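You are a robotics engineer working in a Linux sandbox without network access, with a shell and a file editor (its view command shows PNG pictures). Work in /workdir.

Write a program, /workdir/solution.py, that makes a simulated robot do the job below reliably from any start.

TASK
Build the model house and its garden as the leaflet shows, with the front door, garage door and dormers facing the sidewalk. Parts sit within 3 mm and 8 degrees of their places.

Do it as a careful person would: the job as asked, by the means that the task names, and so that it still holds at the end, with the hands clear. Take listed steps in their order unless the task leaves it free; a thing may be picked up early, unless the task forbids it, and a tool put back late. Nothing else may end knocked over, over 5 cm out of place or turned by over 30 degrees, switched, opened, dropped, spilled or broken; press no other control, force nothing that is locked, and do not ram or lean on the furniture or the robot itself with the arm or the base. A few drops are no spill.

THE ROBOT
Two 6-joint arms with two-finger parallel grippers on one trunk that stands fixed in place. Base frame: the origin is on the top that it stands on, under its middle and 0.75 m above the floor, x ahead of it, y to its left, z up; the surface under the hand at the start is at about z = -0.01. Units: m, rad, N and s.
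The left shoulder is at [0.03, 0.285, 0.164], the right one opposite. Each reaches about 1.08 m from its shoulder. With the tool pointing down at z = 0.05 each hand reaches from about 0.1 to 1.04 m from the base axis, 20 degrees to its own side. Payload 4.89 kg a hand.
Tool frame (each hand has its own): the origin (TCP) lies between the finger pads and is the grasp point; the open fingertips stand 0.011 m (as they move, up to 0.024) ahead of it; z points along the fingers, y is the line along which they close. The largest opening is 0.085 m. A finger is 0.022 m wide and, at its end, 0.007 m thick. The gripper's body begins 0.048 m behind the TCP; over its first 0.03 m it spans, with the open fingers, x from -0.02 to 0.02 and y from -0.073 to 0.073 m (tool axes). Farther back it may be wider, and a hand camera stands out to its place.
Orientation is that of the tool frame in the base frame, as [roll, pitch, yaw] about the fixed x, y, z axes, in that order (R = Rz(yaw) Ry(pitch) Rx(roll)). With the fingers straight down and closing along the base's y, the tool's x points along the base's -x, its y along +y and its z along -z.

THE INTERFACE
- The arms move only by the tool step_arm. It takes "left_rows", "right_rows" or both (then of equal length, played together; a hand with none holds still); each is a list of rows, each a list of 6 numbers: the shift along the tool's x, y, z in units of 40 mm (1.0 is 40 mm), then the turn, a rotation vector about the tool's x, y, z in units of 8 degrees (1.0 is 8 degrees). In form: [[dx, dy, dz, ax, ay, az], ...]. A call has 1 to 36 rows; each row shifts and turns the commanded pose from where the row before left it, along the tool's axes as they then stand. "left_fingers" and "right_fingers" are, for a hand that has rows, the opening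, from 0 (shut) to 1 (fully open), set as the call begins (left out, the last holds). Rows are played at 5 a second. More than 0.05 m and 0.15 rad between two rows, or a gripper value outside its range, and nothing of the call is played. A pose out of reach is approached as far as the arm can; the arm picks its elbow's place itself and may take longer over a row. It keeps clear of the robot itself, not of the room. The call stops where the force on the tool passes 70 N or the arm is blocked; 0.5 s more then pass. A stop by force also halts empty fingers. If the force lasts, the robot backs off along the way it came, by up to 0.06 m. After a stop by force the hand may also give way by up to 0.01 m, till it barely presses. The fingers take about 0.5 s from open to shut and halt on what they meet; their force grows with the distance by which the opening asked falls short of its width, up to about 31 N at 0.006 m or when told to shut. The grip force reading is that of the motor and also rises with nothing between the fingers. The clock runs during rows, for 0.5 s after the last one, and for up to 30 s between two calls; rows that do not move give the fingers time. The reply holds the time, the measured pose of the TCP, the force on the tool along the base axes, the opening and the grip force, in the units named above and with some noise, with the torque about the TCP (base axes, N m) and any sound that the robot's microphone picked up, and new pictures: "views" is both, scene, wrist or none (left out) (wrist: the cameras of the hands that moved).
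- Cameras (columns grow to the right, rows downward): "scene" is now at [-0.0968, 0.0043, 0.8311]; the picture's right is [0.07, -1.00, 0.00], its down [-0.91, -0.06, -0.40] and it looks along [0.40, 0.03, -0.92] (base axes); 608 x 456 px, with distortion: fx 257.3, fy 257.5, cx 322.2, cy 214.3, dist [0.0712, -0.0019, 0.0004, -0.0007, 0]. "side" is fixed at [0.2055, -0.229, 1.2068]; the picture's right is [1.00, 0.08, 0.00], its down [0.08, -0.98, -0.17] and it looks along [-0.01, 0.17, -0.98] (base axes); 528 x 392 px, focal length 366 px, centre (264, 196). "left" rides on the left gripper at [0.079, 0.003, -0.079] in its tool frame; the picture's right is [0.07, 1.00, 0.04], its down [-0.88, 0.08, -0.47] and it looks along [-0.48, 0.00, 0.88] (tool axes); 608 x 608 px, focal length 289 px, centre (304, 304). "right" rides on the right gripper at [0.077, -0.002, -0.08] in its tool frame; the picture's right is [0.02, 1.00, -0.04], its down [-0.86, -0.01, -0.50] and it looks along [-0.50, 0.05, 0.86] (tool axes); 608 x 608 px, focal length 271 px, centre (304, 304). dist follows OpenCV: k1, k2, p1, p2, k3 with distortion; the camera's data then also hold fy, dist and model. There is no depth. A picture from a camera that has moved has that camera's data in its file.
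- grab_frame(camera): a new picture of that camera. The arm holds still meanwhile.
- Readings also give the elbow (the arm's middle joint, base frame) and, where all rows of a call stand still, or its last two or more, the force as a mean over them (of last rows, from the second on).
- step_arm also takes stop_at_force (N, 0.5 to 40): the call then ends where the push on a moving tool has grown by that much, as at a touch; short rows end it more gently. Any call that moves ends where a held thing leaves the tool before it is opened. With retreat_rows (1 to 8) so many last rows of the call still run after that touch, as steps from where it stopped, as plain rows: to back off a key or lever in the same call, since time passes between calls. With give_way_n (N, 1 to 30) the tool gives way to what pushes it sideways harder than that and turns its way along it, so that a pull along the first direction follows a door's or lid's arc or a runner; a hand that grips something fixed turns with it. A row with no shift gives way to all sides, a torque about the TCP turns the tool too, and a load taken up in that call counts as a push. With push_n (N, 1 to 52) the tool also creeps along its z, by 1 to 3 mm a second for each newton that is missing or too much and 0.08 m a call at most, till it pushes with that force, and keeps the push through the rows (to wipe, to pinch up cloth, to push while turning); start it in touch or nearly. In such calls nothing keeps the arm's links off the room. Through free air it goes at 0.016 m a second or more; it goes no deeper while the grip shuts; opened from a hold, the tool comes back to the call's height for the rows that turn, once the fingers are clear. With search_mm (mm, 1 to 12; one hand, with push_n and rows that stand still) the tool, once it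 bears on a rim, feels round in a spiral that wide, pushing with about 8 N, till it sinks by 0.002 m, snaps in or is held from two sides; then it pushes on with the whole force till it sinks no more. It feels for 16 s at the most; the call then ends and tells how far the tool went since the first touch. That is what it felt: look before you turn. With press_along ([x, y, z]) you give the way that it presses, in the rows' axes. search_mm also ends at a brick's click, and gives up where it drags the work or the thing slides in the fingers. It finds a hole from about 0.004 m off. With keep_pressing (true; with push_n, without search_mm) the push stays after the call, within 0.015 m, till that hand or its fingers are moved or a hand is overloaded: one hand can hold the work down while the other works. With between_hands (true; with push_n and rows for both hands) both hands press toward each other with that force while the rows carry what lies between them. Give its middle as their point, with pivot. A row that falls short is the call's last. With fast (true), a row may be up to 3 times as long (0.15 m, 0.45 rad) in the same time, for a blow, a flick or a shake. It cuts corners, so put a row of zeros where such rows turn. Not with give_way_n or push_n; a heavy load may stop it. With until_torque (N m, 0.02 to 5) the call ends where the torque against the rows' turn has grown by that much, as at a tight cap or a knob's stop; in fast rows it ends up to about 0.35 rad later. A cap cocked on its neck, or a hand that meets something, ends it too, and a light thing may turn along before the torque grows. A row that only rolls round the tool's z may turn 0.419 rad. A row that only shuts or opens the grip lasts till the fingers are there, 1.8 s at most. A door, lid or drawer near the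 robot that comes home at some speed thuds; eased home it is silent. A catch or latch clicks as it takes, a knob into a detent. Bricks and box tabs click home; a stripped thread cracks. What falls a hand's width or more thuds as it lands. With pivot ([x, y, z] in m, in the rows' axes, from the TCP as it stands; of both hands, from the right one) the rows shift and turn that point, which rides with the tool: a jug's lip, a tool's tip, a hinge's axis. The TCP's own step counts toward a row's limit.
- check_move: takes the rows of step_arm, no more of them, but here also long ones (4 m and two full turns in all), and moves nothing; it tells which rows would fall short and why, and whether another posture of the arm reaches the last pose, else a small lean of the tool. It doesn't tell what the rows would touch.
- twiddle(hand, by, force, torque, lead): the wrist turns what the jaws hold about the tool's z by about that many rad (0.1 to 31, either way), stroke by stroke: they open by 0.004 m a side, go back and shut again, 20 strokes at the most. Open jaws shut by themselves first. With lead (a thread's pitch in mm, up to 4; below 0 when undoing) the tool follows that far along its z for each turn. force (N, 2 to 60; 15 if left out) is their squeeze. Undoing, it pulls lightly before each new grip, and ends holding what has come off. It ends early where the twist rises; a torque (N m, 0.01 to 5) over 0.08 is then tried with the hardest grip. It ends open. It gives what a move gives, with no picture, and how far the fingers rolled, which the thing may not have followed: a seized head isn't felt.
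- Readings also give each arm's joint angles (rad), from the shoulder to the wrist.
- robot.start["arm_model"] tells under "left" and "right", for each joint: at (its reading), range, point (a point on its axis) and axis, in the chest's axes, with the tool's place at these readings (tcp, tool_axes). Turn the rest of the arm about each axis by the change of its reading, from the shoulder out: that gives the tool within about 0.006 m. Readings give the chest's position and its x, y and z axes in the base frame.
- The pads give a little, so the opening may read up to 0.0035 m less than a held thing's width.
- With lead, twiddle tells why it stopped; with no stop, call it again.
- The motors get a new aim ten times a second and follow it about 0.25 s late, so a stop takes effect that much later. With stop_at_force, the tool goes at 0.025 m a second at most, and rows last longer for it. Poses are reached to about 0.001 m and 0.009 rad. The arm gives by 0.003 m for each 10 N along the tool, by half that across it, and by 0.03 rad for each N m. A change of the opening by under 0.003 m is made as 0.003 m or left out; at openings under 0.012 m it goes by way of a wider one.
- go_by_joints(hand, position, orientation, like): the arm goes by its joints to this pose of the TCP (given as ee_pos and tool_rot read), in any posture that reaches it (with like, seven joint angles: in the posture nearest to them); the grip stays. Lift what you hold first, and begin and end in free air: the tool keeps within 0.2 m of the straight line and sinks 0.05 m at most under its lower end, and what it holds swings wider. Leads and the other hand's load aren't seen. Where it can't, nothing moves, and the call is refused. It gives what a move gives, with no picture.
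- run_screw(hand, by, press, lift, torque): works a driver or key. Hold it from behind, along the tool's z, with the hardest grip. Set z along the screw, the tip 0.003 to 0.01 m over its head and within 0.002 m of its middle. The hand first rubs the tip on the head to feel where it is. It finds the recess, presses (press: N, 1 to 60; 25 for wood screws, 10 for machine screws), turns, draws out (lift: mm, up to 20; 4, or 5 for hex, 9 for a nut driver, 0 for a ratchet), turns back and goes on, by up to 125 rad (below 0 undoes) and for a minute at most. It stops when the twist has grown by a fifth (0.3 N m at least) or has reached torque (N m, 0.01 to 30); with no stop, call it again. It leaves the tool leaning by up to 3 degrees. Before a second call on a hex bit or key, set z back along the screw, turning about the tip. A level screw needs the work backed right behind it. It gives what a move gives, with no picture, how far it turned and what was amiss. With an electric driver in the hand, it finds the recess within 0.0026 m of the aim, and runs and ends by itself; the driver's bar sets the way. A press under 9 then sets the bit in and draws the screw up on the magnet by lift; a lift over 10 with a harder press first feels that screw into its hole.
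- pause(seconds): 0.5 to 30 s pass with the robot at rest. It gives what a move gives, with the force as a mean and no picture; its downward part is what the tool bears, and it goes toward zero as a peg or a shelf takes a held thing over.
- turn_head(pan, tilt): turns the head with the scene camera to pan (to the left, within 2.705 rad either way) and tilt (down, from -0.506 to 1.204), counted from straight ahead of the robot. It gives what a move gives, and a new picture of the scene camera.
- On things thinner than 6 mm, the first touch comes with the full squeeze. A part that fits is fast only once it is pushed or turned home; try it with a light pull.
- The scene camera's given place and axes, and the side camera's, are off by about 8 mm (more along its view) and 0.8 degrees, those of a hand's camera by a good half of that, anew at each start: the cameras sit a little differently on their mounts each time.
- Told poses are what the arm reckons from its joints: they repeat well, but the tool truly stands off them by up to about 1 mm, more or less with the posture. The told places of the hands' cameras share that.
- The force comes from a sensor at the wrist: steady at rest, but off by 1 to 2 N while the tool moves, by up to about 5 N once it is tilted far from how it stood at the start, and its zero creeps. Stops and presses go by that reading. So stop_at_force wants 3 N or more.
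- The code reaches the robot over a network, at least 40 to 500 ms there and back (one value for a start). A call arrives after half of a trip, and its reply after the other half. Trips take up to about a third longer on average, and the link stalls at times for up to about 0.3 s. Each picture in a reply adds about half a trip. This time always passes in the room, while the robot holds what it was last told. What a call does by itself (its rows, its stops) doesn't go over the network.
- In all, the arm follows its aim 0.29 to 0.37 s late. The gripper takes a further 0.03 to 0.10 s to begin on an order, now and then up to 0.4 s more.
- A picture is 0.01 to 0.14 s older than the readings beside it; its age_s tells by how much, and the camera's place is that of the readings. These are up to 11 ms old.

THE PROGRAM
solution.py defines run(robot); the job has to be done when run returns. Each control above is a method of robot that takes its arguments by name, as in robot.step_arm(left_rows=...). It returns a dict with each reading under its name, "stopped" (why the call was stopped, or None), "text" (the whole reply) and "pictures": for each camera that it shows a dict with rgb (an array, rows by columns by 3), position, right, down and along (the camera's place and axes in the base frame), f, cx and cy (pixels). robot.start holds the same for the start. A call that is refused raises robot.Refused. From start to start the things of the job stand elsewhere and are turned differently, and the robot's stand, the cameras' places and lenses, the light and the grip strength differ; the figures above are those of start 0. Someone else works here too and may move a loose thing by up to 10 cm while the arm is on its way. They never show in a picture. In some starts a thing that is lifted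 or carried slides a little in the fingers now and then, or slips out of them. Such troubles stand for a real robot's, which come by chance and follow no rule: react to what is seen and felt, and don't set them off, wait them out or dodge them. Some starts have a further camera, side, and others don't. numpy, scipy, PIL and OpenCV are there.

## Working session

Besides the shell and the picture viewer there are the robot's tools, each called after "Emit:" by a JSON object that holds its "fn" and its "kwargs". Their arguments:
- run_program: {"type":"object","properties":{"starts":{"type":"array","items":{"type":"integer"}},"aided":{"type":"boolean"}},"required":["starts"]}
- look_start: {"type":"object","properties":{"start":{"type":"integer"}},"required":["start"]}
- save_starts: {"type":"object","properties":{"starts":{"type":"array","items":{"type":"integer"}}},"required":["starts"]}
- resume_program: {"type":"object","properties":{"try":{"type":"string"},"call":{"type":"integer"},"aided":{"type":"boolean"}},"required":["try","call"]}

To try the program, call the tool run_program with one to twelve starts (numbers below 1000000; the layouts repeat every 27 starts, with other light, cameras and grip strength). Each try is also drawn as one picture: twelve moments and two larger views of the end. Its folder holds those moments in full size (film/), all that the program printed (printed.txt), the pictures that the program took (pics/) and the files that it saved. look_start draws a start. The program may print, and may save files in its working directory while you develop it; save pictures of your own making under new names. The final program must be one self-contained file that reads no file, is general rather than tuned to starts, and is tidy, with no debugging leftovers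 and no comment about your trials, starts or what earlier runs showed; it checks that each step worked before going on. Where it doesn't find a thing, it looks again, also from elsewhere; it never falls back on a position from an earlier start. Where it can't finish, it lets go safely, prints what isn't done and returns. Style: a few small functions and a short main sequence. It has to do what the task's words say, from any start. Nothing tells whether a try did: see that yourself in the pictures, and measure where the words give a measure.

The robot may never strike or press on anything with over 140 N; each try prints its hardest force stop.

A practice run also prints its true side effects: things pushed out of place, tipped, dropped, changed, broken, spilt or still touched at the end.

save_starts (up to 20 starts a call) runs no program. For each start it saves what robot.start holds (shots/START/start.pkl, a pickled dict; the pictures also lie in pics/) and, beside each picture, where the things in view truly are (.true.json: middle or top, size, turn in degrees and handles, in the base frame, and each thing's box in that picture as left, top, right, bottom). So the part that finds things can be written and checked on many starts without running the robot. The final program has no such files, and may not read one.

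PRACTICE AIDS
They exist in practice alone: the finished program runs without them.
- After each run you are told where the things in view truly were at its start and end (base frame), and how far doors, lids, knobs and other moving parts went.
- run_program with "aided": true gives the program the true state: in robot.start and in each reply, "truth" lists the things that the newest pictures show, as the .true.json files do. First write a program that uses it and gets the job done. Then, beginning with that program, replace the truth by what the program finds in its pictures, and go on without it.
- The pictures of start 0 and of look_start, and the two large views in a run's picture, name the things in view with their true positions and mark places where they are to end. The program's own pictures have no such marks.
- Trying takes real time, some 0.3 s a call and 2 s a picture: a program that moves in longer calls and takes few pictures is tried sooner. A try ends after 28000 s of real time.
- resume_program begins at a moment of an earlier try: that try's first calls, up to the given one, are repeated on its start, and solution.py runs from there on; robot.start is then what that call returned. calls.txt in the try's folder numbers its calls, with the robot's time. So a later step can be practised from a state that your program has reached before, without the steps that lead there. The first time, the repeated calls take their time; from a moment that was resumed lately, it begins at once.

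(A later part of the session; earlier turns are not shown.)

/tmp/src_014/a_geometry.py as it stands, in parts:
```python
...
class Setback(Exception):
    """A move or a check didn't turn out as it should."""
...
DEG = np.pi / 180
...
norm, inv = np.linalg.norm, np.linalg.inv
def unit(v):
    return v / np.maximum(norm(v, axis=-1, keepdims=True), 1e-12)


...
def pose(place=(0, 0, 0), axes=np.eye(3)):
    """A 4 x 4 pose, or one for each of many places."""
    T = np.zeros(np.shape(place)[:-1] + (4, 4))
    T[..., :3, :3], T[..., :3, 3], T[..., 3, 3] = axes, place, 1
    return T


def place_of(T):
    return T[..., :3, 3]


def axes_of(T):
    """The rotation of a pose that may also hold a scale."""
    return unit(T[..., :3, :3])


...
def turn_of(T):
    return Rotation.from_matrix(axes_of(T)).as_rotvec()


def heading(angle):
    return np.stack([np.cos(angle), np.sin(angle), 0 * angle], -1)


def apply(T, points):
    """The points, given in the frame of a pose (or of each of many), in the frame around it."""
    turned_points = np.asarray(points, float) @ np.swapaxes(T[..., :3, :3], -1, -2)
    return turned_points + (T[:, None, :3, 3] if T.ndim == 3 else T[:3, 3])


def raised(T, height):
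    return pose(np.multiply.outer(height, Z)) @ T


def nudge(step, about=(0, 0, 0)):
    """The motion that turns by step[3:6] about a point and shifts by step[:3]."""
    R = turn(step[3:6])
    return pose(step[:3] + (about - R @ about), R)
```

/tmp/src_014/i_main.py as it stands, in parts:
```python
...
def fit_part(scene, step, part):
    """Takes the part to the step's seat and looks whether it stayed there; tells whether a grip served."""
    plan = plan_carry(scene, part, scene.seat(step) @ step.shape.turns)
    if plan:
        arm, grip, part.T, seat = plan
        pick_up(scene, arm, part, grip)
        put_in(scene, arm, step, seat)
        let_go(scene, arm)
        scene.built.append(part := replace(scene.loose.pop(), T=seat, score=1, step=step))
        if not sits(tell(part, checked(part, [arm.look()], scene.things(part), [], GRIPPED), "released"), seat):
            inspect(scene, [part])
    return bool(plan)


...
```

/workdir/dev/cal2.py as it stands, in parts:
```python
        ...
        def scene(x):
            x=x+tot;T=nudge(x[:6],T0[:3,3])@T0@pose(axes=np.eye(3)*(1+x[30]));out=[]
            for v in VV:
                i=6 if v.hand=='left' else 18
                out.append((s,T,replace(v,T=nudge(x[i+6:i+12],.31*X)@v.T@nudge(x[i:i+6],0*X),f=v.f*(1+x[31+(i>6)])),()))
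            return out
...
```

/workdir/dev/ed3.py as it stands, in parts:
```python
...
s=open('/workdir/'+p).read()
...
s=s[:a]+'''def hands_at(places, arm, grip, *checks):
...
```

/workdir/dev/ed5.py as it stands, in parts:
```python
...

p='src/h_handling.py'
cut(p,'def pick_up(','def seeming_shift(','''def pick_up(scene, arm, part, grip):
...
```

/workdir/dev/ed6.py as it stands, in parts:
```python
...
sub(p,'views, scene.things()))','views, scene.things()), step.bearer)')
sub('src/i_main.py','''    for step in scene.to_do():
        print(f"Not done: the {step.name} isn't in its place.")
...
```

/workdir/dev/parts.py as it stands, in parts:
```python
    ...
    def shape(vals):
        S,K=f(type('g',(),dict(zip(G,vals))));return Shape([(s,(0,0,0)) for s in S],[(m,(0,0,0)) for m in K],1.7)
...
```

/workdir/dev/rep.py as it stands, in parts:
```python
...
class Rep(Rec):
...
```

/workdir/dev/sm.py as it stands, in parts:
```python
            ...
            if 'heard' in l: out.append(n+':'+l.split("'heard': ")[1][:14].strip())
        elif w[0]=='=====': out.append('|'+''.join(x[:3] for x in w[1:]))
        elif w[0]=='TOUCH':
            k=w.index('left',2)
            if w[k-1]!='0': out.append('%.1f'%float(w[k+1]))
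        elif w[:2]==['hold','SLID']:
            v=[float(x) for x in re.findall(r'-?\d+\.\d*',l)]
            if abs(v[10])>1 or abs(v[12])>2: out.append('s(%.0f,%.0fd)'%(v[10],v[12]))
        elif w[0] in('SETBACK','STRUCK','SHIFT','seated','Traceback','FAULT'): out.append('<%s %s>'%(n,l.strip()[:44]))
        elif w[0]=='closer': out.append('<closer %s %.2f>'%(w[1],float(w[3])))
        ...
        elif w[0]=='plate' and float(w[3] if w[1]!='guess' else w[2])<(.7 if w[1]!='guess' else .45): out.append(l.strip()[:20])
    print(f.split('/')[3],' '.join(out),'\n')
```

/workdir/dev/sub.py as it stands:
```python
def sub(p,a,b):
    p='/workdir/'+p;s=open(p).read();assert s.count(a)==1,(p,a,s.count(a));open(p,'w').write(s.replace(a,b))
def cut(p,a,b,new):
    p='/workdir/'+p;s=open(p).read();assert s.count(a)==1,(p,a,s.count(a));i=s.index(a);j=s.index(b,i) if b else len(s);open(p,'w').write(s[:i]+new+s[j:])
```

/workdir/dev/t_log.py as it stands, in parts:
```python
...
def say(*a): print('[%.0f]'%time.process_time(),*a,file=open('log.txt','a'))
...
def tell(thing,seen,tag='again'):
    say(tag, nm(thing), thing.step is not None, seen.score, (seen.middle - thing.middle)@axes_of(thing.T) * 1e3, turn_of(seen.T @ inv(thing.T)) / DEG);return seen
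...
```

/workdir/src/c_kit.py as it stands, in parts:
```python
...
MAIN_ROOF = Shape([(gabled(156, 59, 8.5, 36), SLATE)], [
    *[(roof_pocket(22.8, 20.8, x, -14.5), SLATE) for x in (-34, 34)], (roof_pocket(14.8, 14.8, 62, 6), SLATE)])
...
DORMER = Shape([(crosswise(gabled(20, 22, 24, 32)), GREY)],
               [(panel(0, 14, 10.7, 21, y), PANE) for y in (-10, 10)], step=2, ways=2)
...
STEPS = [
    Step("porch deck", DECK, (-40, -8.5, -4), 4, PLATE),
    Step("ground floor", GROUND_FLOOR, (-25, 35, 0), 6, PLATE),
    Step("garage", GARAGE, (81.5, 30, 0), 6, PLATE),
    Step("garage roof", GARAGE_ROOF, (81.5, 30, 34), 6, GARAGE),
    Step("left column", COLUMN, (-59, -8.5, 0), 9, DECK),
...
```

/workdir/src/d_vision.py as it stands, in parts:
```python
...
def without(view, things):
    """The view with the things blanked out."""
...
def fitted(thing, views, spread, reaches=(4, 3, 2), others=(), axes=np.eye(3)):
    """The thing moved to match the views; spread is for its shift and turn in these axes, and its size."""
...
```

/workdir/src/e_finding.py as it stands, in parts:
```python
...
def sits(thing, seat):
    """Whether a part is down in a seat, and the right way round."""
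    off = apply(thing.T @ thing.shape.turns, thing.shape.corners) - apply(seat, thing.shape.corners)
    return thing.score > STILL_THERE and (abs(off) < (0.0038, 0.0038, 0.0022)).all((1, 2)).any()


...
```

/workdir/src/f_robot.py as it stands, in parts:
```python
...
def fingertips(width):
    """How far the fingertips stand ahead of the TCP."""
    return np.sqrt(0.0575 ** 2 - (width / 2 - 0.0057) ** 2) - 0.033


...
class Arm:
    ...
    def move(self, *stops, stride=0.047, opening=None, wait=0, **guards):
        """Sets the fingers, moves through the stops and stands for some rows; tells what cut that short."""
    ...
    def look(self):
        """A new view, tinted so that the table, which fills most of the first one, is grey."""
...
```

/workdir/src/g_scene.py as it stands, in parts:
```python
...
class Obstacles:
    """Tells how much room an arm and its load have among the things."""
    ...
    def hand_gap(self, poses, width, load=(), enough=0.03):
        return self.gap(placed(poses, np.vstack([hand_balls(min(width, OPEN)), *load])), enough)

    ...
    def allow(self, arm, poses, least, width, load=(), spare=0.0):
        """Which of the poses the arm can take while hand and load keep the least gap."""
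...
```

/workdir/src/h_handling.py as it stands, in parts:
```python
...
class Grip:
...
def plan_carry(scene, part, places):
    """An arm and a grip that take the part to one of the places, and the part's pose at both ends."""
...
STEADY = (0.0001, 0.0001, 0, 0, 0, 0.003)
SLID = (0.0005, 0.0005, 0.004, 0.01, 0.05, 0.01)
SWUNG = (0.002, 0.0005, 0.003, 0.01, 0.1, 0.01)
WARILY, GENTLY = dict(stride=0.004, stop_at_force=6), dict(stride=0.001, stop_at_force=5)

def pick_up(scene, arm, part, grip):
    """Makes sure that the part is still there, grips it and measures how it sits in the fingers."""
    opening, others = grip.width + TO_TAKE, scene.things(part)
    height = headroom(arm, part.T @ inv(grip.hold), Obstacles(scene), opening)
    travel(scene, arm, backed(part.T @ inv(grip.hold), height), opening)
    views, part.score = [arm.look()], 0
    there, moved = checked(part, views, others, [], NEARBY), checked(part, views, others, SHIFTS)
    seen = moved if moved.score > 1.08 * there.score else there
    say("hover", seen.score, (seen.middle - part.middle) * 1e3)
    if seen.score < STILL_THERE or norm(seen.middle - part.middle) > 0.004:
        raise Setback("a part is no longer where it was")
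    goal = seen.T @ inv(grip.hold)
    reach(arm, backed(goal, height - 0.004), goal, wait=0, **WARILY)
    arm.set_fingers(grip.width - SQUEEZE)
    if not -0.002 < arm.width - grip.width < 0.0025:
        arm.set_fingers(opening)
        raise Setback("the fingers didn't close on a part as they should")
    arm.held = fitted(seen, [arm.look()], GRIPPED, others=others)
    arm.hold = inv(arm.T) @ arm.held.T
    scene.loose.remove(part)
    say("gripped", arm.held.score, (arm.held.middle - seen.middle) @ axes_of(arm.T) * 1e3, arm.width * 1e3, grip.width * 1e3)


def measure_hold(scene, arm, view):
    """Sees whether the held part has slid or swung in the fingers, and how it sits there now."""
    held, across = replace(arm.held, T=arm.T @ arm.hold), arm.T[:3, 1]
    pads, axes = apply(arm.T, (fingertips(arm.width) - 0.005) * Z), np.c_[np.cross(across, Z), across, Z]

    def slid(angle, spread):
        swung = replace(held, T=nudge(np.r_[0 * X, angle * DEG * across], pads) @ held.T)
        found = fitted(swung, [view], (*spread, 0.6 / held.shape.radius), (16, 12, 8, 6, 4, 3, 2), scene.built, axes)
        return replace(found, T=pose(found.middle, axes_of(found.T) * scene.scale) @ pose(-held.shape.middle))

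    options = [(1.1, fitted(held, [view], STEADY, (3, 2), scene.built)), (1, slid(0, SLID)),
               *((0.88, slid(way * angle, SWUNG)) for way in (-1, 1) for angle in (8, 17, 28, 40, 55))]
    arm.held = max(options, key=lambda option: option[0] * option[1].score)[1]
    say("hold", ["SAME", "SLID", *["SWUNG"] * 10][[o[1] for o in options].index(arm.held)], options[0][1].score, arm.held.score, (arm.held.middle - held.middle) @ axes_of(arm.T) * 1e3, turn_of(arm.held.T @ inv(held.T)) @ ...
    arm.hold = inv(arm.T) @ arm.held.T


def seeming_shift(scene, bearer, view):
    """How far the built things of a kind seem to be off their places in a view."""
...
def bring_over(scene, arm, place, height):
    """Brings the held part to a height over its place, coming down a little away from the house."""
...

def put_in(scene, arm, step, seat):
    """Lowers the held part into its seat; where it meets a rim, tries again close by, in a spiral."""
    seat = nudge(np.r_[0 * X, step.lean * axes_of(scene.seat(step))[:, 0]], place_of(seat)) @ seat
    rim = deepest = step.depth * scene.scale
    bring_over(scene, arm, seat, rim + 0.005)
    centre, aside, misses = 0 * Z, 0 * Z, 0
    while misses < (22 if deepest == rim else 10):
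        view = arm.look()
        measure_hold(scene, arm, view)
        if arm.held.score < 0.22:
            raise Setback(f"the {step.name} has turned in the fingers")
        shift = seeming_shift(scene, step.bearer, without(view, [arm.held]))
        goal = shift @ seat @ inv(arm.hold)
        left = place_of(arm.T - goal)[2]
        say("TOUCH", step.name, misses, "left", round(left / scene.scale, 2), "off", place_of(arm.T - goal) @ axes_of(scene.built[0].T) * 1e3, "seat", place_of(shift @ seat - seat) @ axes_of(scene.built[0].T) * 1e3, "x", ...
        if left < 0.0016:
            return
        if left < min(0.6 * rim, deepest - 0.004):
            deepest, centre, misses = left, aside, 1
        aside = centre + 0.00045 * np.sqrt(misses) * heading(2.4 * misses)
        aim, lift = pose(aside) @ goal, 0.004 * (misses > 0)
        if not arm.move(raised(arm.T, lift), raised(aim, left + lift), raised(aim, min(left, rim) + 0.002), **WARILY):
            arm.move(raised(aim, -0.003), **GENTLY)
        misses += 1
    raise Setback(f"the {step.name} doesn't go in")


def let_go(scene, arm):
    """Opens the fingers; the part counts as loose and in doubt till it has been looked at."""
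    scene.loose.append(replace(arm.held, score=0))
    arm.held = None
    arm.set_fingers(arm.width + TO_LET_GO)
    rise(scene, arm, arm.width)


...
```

View /workdir/view/a.png

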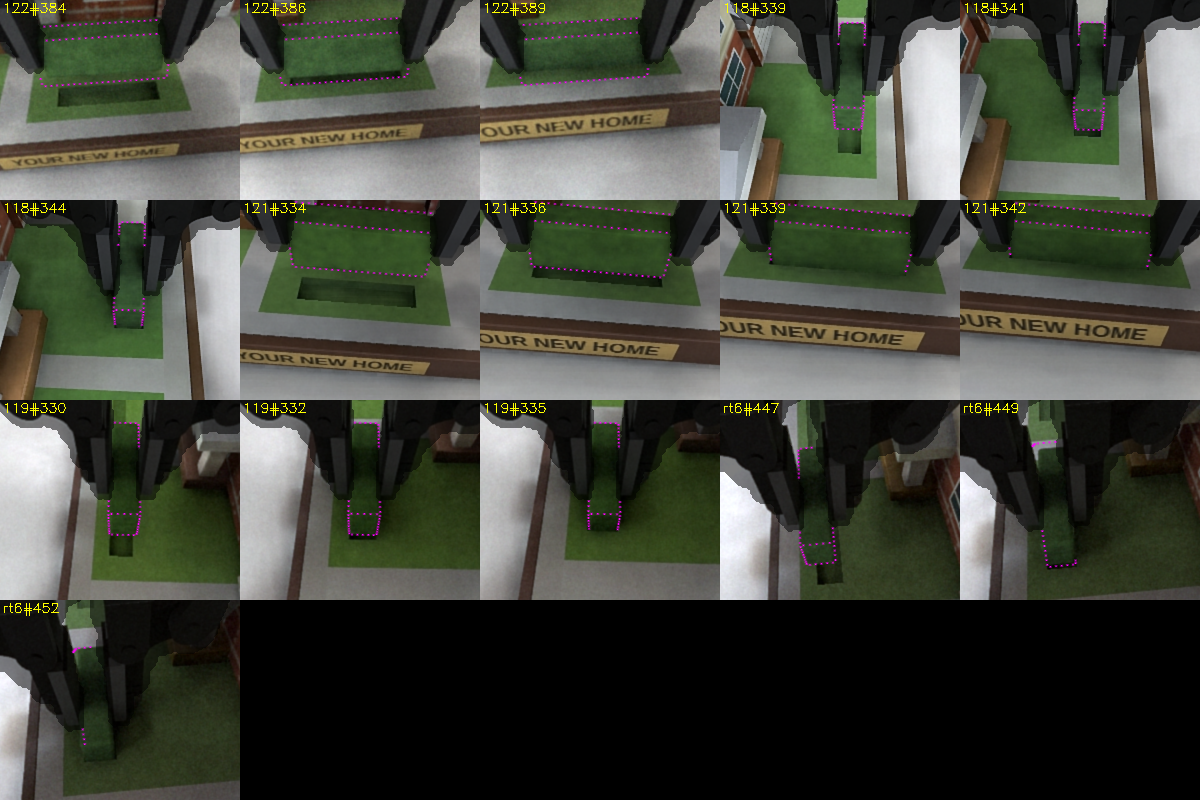

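```bash
cd /workdir/dev; python3 - <<'E'
from sub import *
H='src/h_handling.py';M='src/i_main.py'
cut(H,"    options = [(1.1, fitted","    arm.hold = inv(arm.T) @ arm.held.T\n\n\ndef seeming",'''    best = steady = fitted(held, [view], STEADY, (3, 2), scene.built)
    swung = max((slid(way * angle, SWUNG) for way in (-1, 1) for angle in (8, 17, 28, 40, 55)), key=lambda part: part.score)
    for other, gain, least in ((slid(0, SLID), 1.1, 0), (swung, 1.15, 0.72)):
        if other.score > max(gain * best.score, least):
            best = other
    say("hold", "SAME" if best is steady else "SWUNG" if best is swung else "SLID", steady.score, best.score, (best.middle - held.middle) @ axes_of(arm.T) * 1e3, turn_of(best.T @ inv(held.T)) @ axes_of(arm.T) / DEG)
    arm.held = best
''')
cut(H,"def put_in(","def let_go(",'''def lower_in(scene, arm, step, aim, left, drop):
    """Lowers the hand gently from a height over its aim; a part passes a high wall at a distance, then follows it."""
    low, high = step.depth * scene.scale, (step.depth + abs(step.wall)) * scene.scale
    to_wall = np.sign(step.wall) * unit(scene.built[0].T[:3, 1])

    def at(height):
        return pose(np.interp(height, (low + 0.003, high - 0.005), (0.0002, -0.0013)) * to_wall + height * Z) @ aim

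    lift, start = 0.004 * (left < high + 0.002), min(left, high) + 0.002
    bends = [height for height in (high - 0.005, low + 0.003) if step.wall and height < start]
    if not arm.move(raised(arm.T, lift), at(left + lift), at(start), **WARILY):
        arm.move(*map(at, bends), at(drop - 0.001 if drop else -0.003), **GENTLY)


def put_in(scene, arm, step, seat):
    """Lowers the held part into its seat; where it meets a rim, tries again close by, in a spiral."""
    seat = nudge(np.r_[0 * X, 0.08 * DEG * step.wall * unit(scene.built[0].T[:3, 0])], place_of(seat)) @ seat
    rim = deepest = (step.depth + abs(step.wall)) * scene.scale
    bring_over(scene, arm, seat, rim + 0.005)
    obstacles, centre, aside, misses = Obstacles(scene), 0 * Z, 0 * Z, 0
    drops = np.arange(step.drop, step.depth - 2, 0.5) * scene.scale
    while misses < (22 if deepest == rim else 10):
        view = arm.look()
        measure_hold(scene, arm, view)
        shift = seeming_shift(scene, step.bearer, without(view, [arm.held]))
        goal = shift @ seat @ inv(arm.hold)
        left = place_of(arm.T - goal)[2]
        free = obstacles.allow(arm, raised(seat @ inv(arm.hold), drops), 0, arm.width, spare=-0.005)
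        say("TOUCH", step.name, misses, "left", round(left / scene.scale, 2), "drop", drops[free][:1] * 1e3, "off", place_of(arm.T - goal) @ axes_of(scene.built[0].T) * 1e3, "seat", place_of(shift @ seat - seat) @ axes_of(scene.built[0].T) * 1e3, "x", arm.T[:3, 0] @ axes_of(scene.built[0].T), "aside", aside @ axes_of(scene.built[0].T) * 1e3, arm.name)
        if not free.any() or norm(turn_of(inv(arm.T) @ goal)) > 10 * DEG:
            raise Setback(f"the {step.name} has shifted too far in the fingers")
        if left < drops[free][0] + 0.0016:
            return
        if left < min(0.6 * rim, deepest - 0.004):
            deepest, centre, misses = left, aside, 1
        aside = centre + 0.00045 * np.sqrt(misses) * heading(2.4 * misses)
        lower_in(scene, arm, step, pose(aside) @ goal, left, drops[free][0])
        misses += 1
    raise Setback(f"the {step.name} doesn't go in")


''')
sub(M,"plan_carry(scene, part, scene.seat(step) @ step.shape.turns)","plan_carry(scene, part, scene.seat(step) @ pose(step.drop * Z) @ step.shape.turns)")
sub(M,"        pick_up(scene, arm, part, grip)\n","        seat = seat @ pose(-step.drop * Z)\n        pick_up(scene, arm, part, grip)\n")
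cut('dev/sm.py',"        elif w[:2]==['hold','SLID']:","        elif w[0] in('SETBACK'",'''        elif w[0]=='hold' and w[1]!='SAME':
            v=[float(x) for x in re.findall(r'-?\\d+\\.\\d*',l)]
            if abs(v[4])>1.5 or abs(v[6])>3: out.append('s(%.0f,%.0fd)'%(v[4],v[6]))
''')
sub('dev/sm.py',"if w[k-1]!='0': out.append('%.1f'%float(w[k+1]))","if w[k-1]!='0' and (w[k-1]!='1' or abs(float(w[k+1])-4*('dormer' in l))>1.3): out.append('%.1f'%float(w[k+1]))")
sub('dev/sm.py',"''.join(x[:3] for x in w[1:])","''.join(x[:1] for x in w[1:-1])+w[-1][:3]")
sub('dev/sm.py',"' '.join(out),'\\n')","re.sub(r'(\\|\\w+ )+(?=\\|)','',' '.join(out)).replace('SETBACK ','!'))")
E
cat > q16.py <<'E'
from rep import *
r=Rep('014_start112',520);r.at(495);sc=r.scene;st=STEPS[11];part=[t for t in sc.loose if t.shape is DORMER][0]
for d in (0,4.5):
    arm,g,a,b=plan_carry(sc,part,sc.seat(st)@pose(d*Z)@st.shape.turns);H=inv(g.hold);print(d,arm.name,g.cost,apply(H,fingertips(g.width)*Z),axes_of(H)[:,2],Obstacles(sc).hand_gap((b@H)[None],g.width))
r.at(378);part=[t for t in sc.loose if t.shape is MAIN_ROOF][0];arm,g,a,b=plan_carry(sc,part,sc.seat(STEPS[8])@MAIN_ROOF.turns);print(arm.name,g.cost,a@inv(g.hold))
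E
python3 q16.py
```

```text
0 right 1.51286264665216 [ 0.  12.  17.5] [-0.    -0.259 -0.966] [0.002]
4.5 right 0.9448620381246813 [-0.  -6.  17.5] [ 0.     0.259 -0.966] [0.002]
right 2.860364437812498 [[-0.938 -0.24   0.251  0.022]
 [-0.232  0.971  0.062  0.258]
 [-0.259  0.    -0.966  0.024]
 [ 0.     0.     0.     1.   ]]
```

```bash
cd /workdir/dev; python3 - <<'E'
from sub import *
H='src/h_handling.py';M='src/i_main.py'
sub(H,"        if left < drops[free][0] + 0.0016:\n            return\n","        if left < drops[free][0] + 0.0016:\n            return drops[free][0]\n")
sub(H,'"""Lowers the held part into its seat; where it meets a rim, tries again close by, in a spiral."""','"""Lowers the held part into its seat, trying again in a spiral where it meets a rim; gives the drop that is left."""')
sub(M,"        put_in(scene, arm, step, seat)\n","        drop = put_in(scene, arm, step, seat)\n")
sub(M,"        if not sits(tell(part","        if drop or not sits(tell(part")
E
grep -n '===== left column' ../runs/014_start112/log.txt | head -1; awk '/===== left column/{f=1} f&&/===== right column/{exit} f' ../runs/014_start112/log.txt | grep 'TOUCH\|gripped\|hover' | sed -E 's/([0-9]\.[0-9])[0-9]+/\1/g; s/  */ /g; s/TOUCH left column//' | cut -c1-130; grep 'released DECK' ../runs/014_start112/log.txt | head -1
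```

```text
339:[80] ===== left column
[80] hover 0.8 [ 0.4 -0.1 0. ]
[80] gripped 0.5 [-0.1 -0.1 -0.0] 10.8 10.4
[81]  0 left 13.5 off [-0.4 0.7 13.1] seat [-0.3 -0.4 0.9] x [-0.0 -1. -0.0] aside [0. 0. 0.] left
[81]  1 left 8.1 off [ 0.0 -0.0 7.9] seat [-0.4 -0.7 0.8] x [-0.0 -1. -0.0] aside [0. 0. 0.] left
[81]  2 left 7.3 off [0.3 0.7 7.1] seat [-0.5 -1.0 0.9] x [-0.0 -1. -0.0] aside [-0.2 -0.3 0. ] left
[82]  3 left 7.2 off [0.2 0.5 7.0] seat [-0.5 -1.2 0.9 ] x [-0.0 -1. -0.0] aside [0.6 0.1 0. ] left
[82]  4 left 6.8 off [-0.7 -0.4 6.7] seat [ 0.1 -0.8 1.0] x [-0.0 -1. -0.0 ] aside [-0.6 0.4 0. ] left
[82]  5 left 8.1 off [ 0.5 -0.9 7.9] seat [-0.3 -1.1 1.1] x [-0.0 -0.9 0.0] aside [ 0.2 -0.8 0. ] left
[82]  6 left 6.8 off [0.1 1.3 6.6] seat [-0.3 -0.9 0.8] x [-0.0 -1. -0.0] aside [0.4 0.8 0. ] left
[82]  7 left 7.3 off [-0.7 0.2 7.1] seat [-0.3 -1.2 0.9] x [-0.0 -1. -0.0] aside [-1.0 -0.3 0. ] left
[83]  8 left 8.1 off [ 1.0 -1.2 7.9] seat [-0.2 -1.0 0.9] x [-0.0 -1. 0.0] aside [ 1.1 -0.4 0. ] left
[83]  9 left 7.1 off [-0.5 1.4 7.0] seat [-0.2 -0.9 0.9] x [-0.0 -1. -0.0] aside [-0.5 1.1 0. ] left
[83]  10 left 8.1 off [-0.6 -1.6 7.9] seat [-0.2 -0.9 1.0] x [-0.0 -1. 0.0] aside [-0.3 -1.2 0. ] left
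[83]  11 left 7.3 off [0.5 0.7 7.2] seat [-0.1 -0.8 1.0] x [-0.0 -1. -0.0] aside [1.2 0.7 0. ] left
[83]  12 left -0.8 off [-0.7 1.1 -0.8 ] seat [-0.5 -0.9 1.0] x [-0.0 -1. 0.0] aside [-1.4 0.3 0. ] left
[64] released DECK True 0.8101198123843797 [-0.3846  0.21    0.002 ] [-0.0222  0.0005  0.2527]
```

```bash
cd /workdir; ls; wc -l src/*.py
```

```text
dev
pics
runs
shots
solution.py
src
start0
view
   75 src/a_geometry.py
  122 src/b_shapes.py
  116 src/c_kit.py
  195 src/d_vision.py
  163 src/e_finding.py
  197 src/f_robot.py
  327 src/g_scene.py
  240 src/h_handling.py
  110 src/i_main.py
 1545 total
```

```bash
cd /workdir; cat src/a_geometry.py src/b_shapes.py src/c_kit.py
```

```text
"""Builds the model house and its garden, step by step as in the leaflet."""
from collections import Counter
from dataclasses import dataclass, replace
from functools import cache, partial
from itertools import pairwise, product

import cv2
import numpy as np
from scipy import ndimage
from scipy.spatial import ConvexHull, KDTree
from scipy.spatial.transform import Rotation


class Setback(Exception):
    """A move or a check didn't turn out as it should."""


# ------------------------------------------------------------------ geometry

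X, Y, Z = np.eye(3)
DEG = np.pi / 180
DOWN = np.diag([-1.0, 1.0, -1.0])
norm, inv = np.linalg.norm, np.linalg.inv


def unit(v):
    return v / np.maximum(norm(v, axis=-1, keepdims=True), 1e-12)


def dot(a, b):
    return np.einsum("...i,...i", a, b)


def pose(place=(0, 0, 0), axes=np.eye(3)):
    """A 4 x 4 pose, or one for each of many places."""
    T = np.zeros(np.shape(place)[:-1] + (4, 4))
    T[..., :3, :3], T[..., :3, 3], T[..., 3, 3] = axes, place, 1
    return T


def place_of(T):
    return T[..., :3, 3]


def axes_of(T):
    """The rotation of a pose that may also hold a scale."""
    return unit(T[..., :3, :3])


def turn(vector):
    return Rotation.from_rotvec(vector).as_matrix()


def turn_of(T):
    return Rotation.from_matrix(axes_of(T)).as_rotvec()


def heading(angle):
    return np.stack([np.cos(angle), np.sin(angle), 0 * angle], -1)


def apply(T, points):
    """The points, given in the frame of a pose (or of each of many), in the frame around it."""
    turned_points = np.asarray(points, float) @ np.swapaxes(T[..., :3, :3], -1, -2)
    return turned_points + (T[:, None, :3, 3] if T.ndim == 3 else T[:3, 3])


def raised(T, height):
    return pose(np.multiply.outer(height, Z)) @ T


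def nudge(step, about=(0, 0, 0)):
    """The motion that turns by step[3:6] about a point and shifts by step[:3]."""
    R = turn(step[3:6])
    return pose(step[:3] + (about - R @ about), R)


# -------------------------------------------------- shapes, in the kit's own mm


def rect(x0, x1, y0, y1, z):
    return np.array([(x0, y0, z), (x1, y0, z), (x1, y1, z), (x0, y1, z)], float)


def patch(length, width, z, x=0, y=0):
    return rect(x - length / 2, x + length / 2, y - width / 2, y + width / 2, z)


def circle(radius, z, x=0, y=0, sides=12):
    a = np.arange(sides) * 2 * np.pi / sides
    return np.c_[x + radius * np.cos(a), y + radius * np.sin(a), z + 0 * a]


def box(length, width, z0, z1, x=0, y=0):
    return np.array([patch(length, width, z, x, y) for z in (z0, z1)])


def turned(profile, x=0, y=0, sides=24):
    return np.array([circle(radius, z, x, y, sides) for radius, z in profile])


def gabled(length, width, eaves, ridge):
    """A block under a pitched roof whose ridge runs along x."""
    w = width / 2
    section = [(-w, 0), (w, 0), (w, eaves), (0, ridge), (-w, eaves)]
    return np.array([[(x, y, z) for y, z in section] for x in (-length / 2, length / 2)])


def crosswise(points):
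    return points @ turn(90 * DEG * Z).T


def panel(x, width, z0, z1, y):
    """The outline of a door or window in the front (y < 0) or back wall."""
    outline = rect(x - width / 2, x + width / 2, z0, z1, y)[:, [0, 2, 1]]
    return outline if y < 0 else outline[::-1]


def normal_of(outline):
    return unit(np.cross(outline, np.roll(outline, -1, 0)).sum(0))


def faces_of(rings):
    """The faces of a convex solid given as a stack of rings, as lists of corner numbers."""
    k = np.arange(rings[..., 0].size).reshape(rings.shape[:2])
    n = np.roll(k, -1, 1)
    return [k[0, ::-1], k[-1], *np.stack([k[:-1], n[:-1], n[1:], k[1:]], -1).reshape(-1, 4)]


def spaced(a, b, step):
    count = int(norm(b - a) / step + 0.437) or 1
    return a + (np.arange(count)[:, None] + 0.5) / count * (b - a)


def sides_of(outline):
    return zip(outline, np.roll(outline, -1, 0))


def spread_over(face, step):
    middle, rows = face.mean(0), []
    for a, b in sides_of(face - middle):
        count = int(norm(np.cross(a, unit(b - a))) / step) + 1
        rows += [spaced(t * a, t * b, step) for t in (np.arange(count) + 0.5) / count]
    return middle + np.vstack(rows)


def within(outline, points):
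    normal, a = normal_of(outline), outline - points[:, None]
    b = np.roll(a, -1, 1)
    return (abs(a[:, 0] @ normal) < 0.2) & (np.arctan2(np.cross(a, b) @ normal, dot(a, b)).sum(1) > 3)


class Shape:
    """Coloured convex solids with marks drawn on them, and points along their edges and on their skin."""

    def __init__(self, solids, marks=(), step=2.5, ways=1):
        self.turns = np.array([pose(axes=turn(k * 360 * DEG / ways * Z)) for k in range(ways)])
        self.solids, self.planes, edges, skin = [], [], [], []
        for rings, colour in solids:
            corners, faces = rings.reshape(-1, 3), faces_of(rings)
            normals = np.array([normal_of(corners[f]) for f in faces])
            self.planes.append((normals, (normals @ corners.T).max(1)))
            beside = {ends: n for f, n in zip(faces, normals) for ends in sides_of(f)}
            edges += [(corners[a], corners[b], n, beside[b, a]) for (a, b), n in beside.items() if a < b]
            self.solids.append(np.vstack([corners, *(spaced(corners[a], corners[b], 10) for a, b in beside if a < b)]))
            skin += [(p, n, colour) for f, n in zip(faces, normals) for p in spread_over(corners[f], step)]
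        self.skin, self.outward, self.colours = np.transpose(skin, (1, 0, 2))
        for outline, colour in marks:
            edges += [(a, b, *[normal_of(outline)] * 2) for a, b in sides_of(outline)]
            self.colours[within(outline, self.skin)] = colour
        samples = [(p, unit(b - a), n, m) for a, b, n, m in edges for p in spaced(a, b, step)]
        self.edges, self.along, self.left, self.right = np.transpose(samples, (1, 0, 2))
        bend = dot(self.left, self.right)
        self.sharp = (bend < 0.72) | (bend > 1 - 1e-9)
        self.points = np.vstack([self.edges, self.skin])
        self.corners = np.vstack([rings.reshape(-1, 3) for rings, _ in solids])
        self.middle = (self.corners.min(0) + self.corners.max(0)) / 2
        self.radius = norm(self.corners - self.middle, axis=1).max()

    def hides(self, eye, points, grown=-0.15):
        """Which of the points this shape covers, as seen from the eye."""
        hidden = np.zeros(len(points), bool)
        close = norm(np.cross(self.middle - eye, unit(points - eye)), axis=1) < self.radius + max(grown, 0)
        if close.any():
            for normals, offsets in self.planes:
                speed = (points[close] - eye) @ normals.T + 1e-12
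                share = (offsets + grown - normals @ eye) / speed
                enters = np.where(speed < 0, share, 0).max(1, initial=0)
                hidden[close] |= enters < np.where(speed > 0, share, 1).min(1, initial=1)
        return hidden

    def edges_from(self, eye):
        """The numbers of the edge points that show as an outline or a crease from the eye."""
        sight = unit(eye - self.edges)
        a, b = dot(sight, self.left), dot(sight, self.right)
        shown = np.flatnonzero((a * b < 0) | (self.sharp & (np.minimum(a, b) > 0.15)))
        return shown[~self.hides(eye, self.edges[shown])]


# ------------------------------------------------------------------- the kit
# A part's x runs to the right and its y away from the sidewalk; z = 0 is its underside.
# Colours are shares of the table's colour.

WHITE, GREY, STONE, SLATE = (1.1, 1.1, 1.1), (0.86, 0.87, 0.88), (0.75, 0.75, 0.74), (0.37, 0.38, 0.41)
BRICK, CLAY, BROWN = (0.71, 0.48, 0.42), (0.76, 0.62, 0.55), (0.7, 0.53, 0.41)
CREAM, WOOD, BARK = (1.04, 0.95, 0.77), (0.87, 0.72, 0.54), (0.32, 0.25, 0.21)
GRASS, LEAF, FIR, PANE = (0.47, 0.6, 0.36), (0.36, 0.52, 0.28), (0.29, 0.42, 0.32), (0.6, 0.62, 0.63)
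PLATE_HEIGHT, TABLE_SHADE, ROUND = 18, 180, 24


def pegs(apart, z, x=0, y=0):
    return [(turned([(3.9, z), (3.9, z + 5.7)], x + side * apart / 2, y, 12), BROWN) for side in (-1, 1)]


def storey(length, height, pegs_apart, colour, panels, ways=1):
    return Shape([(box(length, 54, 0, height), colour), *pegs(pegs_apart, height)],
                 [(patch(length - 0.1, 53.9, height), CREAM), *panels], ways=ways)


def tree(crown, colour):
    trunk = turned([(3.9, 0), (3.9, crown[0][1])], sides=12)
    return Shape([(turned(crown), colour), (trunk, BARK)], ways=ROUND)


def roof_pocket(length, width, x, y):
    outline = patch(length, width, 36, x, y)
    return outline - np.outer(abs(outline[:, 1]), Z) * 27.5 / 29.5


def leaning(*outline):
    return np.array(outline) @ [X, turn(-30 * DEG * X) @ Z]


LAWNS = [[(-155, -83), (-48, -83), (-48, -23.8), (-68.4, -23.8), (-68.4, 8), (-100, 8), (-100, 62),
          (50, 62), (50, 57), (111.5, 57), (111.5, 3), (107.5, 3), (107.5, -83), (155, -83), (155, 95),
          (-155, 95)],
         [(-32, -83), (55.5, -83), (55.5, 3), (51.5, 3), (51.5, 8), (-11.6, 8), (-11.6, -23.8), (-32, -23.8)]]
LAWN_MARKS = [(np.array(lawn) @ [X, Y], GRASS) for lawn in LAWNS]
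LAWN = Shape([(box(310, 178, -0.1, 0, 0, 6), GRASS)], LAWN_MARKS, step=6)
PLATE = Shape([(box(322, 202, -PLATE_HEIGHT, 0), BARK), *pegs(100, 0, -25, 35), *pegs(32, 0, 81.5, 30)],
              [(rect(-155, 155, -95, 95, 0), STONE), *LAWN_MARKS,
               (patch(56.8, 14.8, 0, 12, -66), GRASS), (patch(70.8, 10.8, 0, -102, -70), GRASS),
               *[(circle(4.2, 0, x, y), FIR) for x, y in ((-132, 62), (-118, -28), (133, -48))]], step=4)

DECK = Shape([(box(56, 30, 0, 13), BROWN)], [(patch(11.6, 11.6, 13, x), BARK) for x in (-19, 19)], ways=2)
GROUND_FLOOR = storey(150, 40, 76, BRICK, [
    *[(panel(x, 16, 14, 31.5, 27), PANE) for x in (-45, 0, 45)], (panel(-58, 16, 14, 31.5, -27), PANE),
    (panel(-15, 16, 9, 35, -27), PANE), (panel(43.5, 36, 14, 31.5, -27), PANE)])
UPPER_FLOOR = storey(150, 32, 124, CREAM, [
    (panel(x, 14, 9, 25, y), PANE) for x in (-56, -20, 20, 56) for y in (-27, 27)], ways=2)
GARAGE = storey(60, 34, 40, BRICK, [(panel(0, 47, 0.1, 27, -27), WHITE)])
GARAGE_ROOF = Shape([(gabled(60, 58, 8, 26), GREY)], ways=2)
PORCH_ROOF = Shape([(crosswise(gabled(30, 56, 8, 20)), GREY)], ways=2)
MAIN_ROOF = Shape([(gabled(156, 59, 8.5, 36), SLATE)], [
    *[(roof_pocket(22.8, 20.8, x, -14.5), SLATE) for x in (-34, 34)], (roof_pocket(14.8, 14.8, 62, 6), SLATE)])
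COLUMN = Shape([(box(10.6, 10.6, 0, 39.8), WHITE)], step=2, ways=4)
CHIMNEY = Shape([(box(13.6, 13.6, 0, 34.3), CLAY), (box(16, 16, 34.3, 37), GREY)], step=2, ways=4)
DORMER = Shape([(crosswise(gabled(20, 22, 24, 32)), GREY)],
               [(panel(0, 14, 10.7, 21, y), PANE) for y in (-10, 10)], step=2, ways=2)
HEDGE = Shape([(box(55, 13.6, 0, 20.4), LEAF)], ways=2)
FENCE = Shape([(box(70, 10, 0, 6.7), GREY), (box(66, 2, 16, 18.5), GREY),
               *[(box(3.8, 3.4, 6.7, 23, 6.5 * k), GREY) for k in range(-5, 6)]], ways=2)
ROUND_TREE = tree([(7.7, 26), (15.1, 32), (18, 40), (18, 50), (14.1, 59), (5, 64)], LEAF)
CYPRESS = tree([(5.1, 22), (11, 28), (11, 47.5), (7.3, 69), (1, 86)], FIR)
RACK = Shape([(box(229.5, 69.5, 0, 15), WOOD)], step=4, ways=2)

# Things to keep clear of, in true mm: the robot's post and stands, the room around the table, the leaflet.
POST = Shape([(turned([(56, -15), (56, 50)]), SLATE), (box(105, 56, 50, 105, 20), SLATE),
              (np.array([patch(44, 44, 100, -10), patch(44, 44, 850, -150)]), SLATE)], step=5)
FOOT = Shape([(box(200, 200, -15, 0), SLATE)], step=4)
STAND = Shape([(turned([(78, 0), (78, 100)]), SLATE)], step=5)
ROOM = Shape([(box(1600, 10, 0, 700, 0, 425), WHITE),
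              *[(box(10, 480, 0, 300, x, 190), WHITE) for x in (-700, 700)]], step=20)
LEAFLET = Shape([(np.array([rect(-210, 210, 0, 165, 0), rect(-210, 210, 152.5, 160, 264.14)]), WHITE)], [
    (leaning((84.3, 16.6), (195, 16.6), (195, 85), (84.3, 85)), LEAF),
    (leaning((-36, 44), (52, 23), (74, 58), (40, 78), (-3, 84)), LEAF),
    (leaning((-198, 218), (-137, 206), (-125, 225), (-180, 235)), LEAF)], step=6)


@dataclass
class Step:
    """A part, its seat on the plate, how deep it sinks in, and what bears it.

    A pocket in a slope has one higher wall, at its back (+) or front (-); a part that leaves
    the fingers little to hold in its seat is let go a small drop above it."""
    name: str
    shape: Shape
    seat: tuple
    depth: float
    bearer: Shape
    wall: float = 0.0
    drop: float = 0.0


STEPS = [
    Step("porch deck", DECK, (-40, -8.5, -4), 4, PLATE),
    Step("ground floor", GROUND_FLOOR, (-25, 35, 0), 6, PLATE),
    Step("garage", GARAGE, (81.5, 30, 0), 6, PLATE),
    Step("garage roof", GARAGE_ROOF, (81.5, 30, 34), 6, GARAGE),
    Step("left column", COLUMN, (-59, -8.5, 0), 9, DECK),
    Step("right column", COLUMN, (-21, -8.5, 0), 9, DECK),
    Step("porch roof", PORCH_ROOF, (-40, -8.5, 35), 5, COLUMN),
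    Step("upper floor", UPPER_FLOOR, (-25, 35, 40), 6, GROUND_FLOOR),
    Step("main roof", MAIN_ROOF, (-25, 35, 72), 6, UPPER_FLOOR),
    Step("chimney", CHIMNEY, (37, 41, 90), 5.5, MAIN_ROOF, wall=-12.5),
    Step("left dormer", DORMER, (-59, 20.5, 76), 8.8, MAIN_ROOF, wall=19.4, drop=4.5),
    Step("right dormer", DORMER, (9, 20.5, 76), 8.8, MAIN_ROOF, wall=19.4, drop=4.5),
    Step("hedge", HEDGE, (12, -66, -5), 5, PLATE),
    Step("fence", FENCE, (-102, -70, -5), 5, PLATE),
    Step("cypress", CYPRESS, (-132, 62, -12), 12, PLATE),
    Step("left round tree", ROUND_TREE, (-118, -28, -12), 12, PLATE),
    Step("right round tree", ROUND_TREE, (133, -48, -12), 12, PLATE),
]
```

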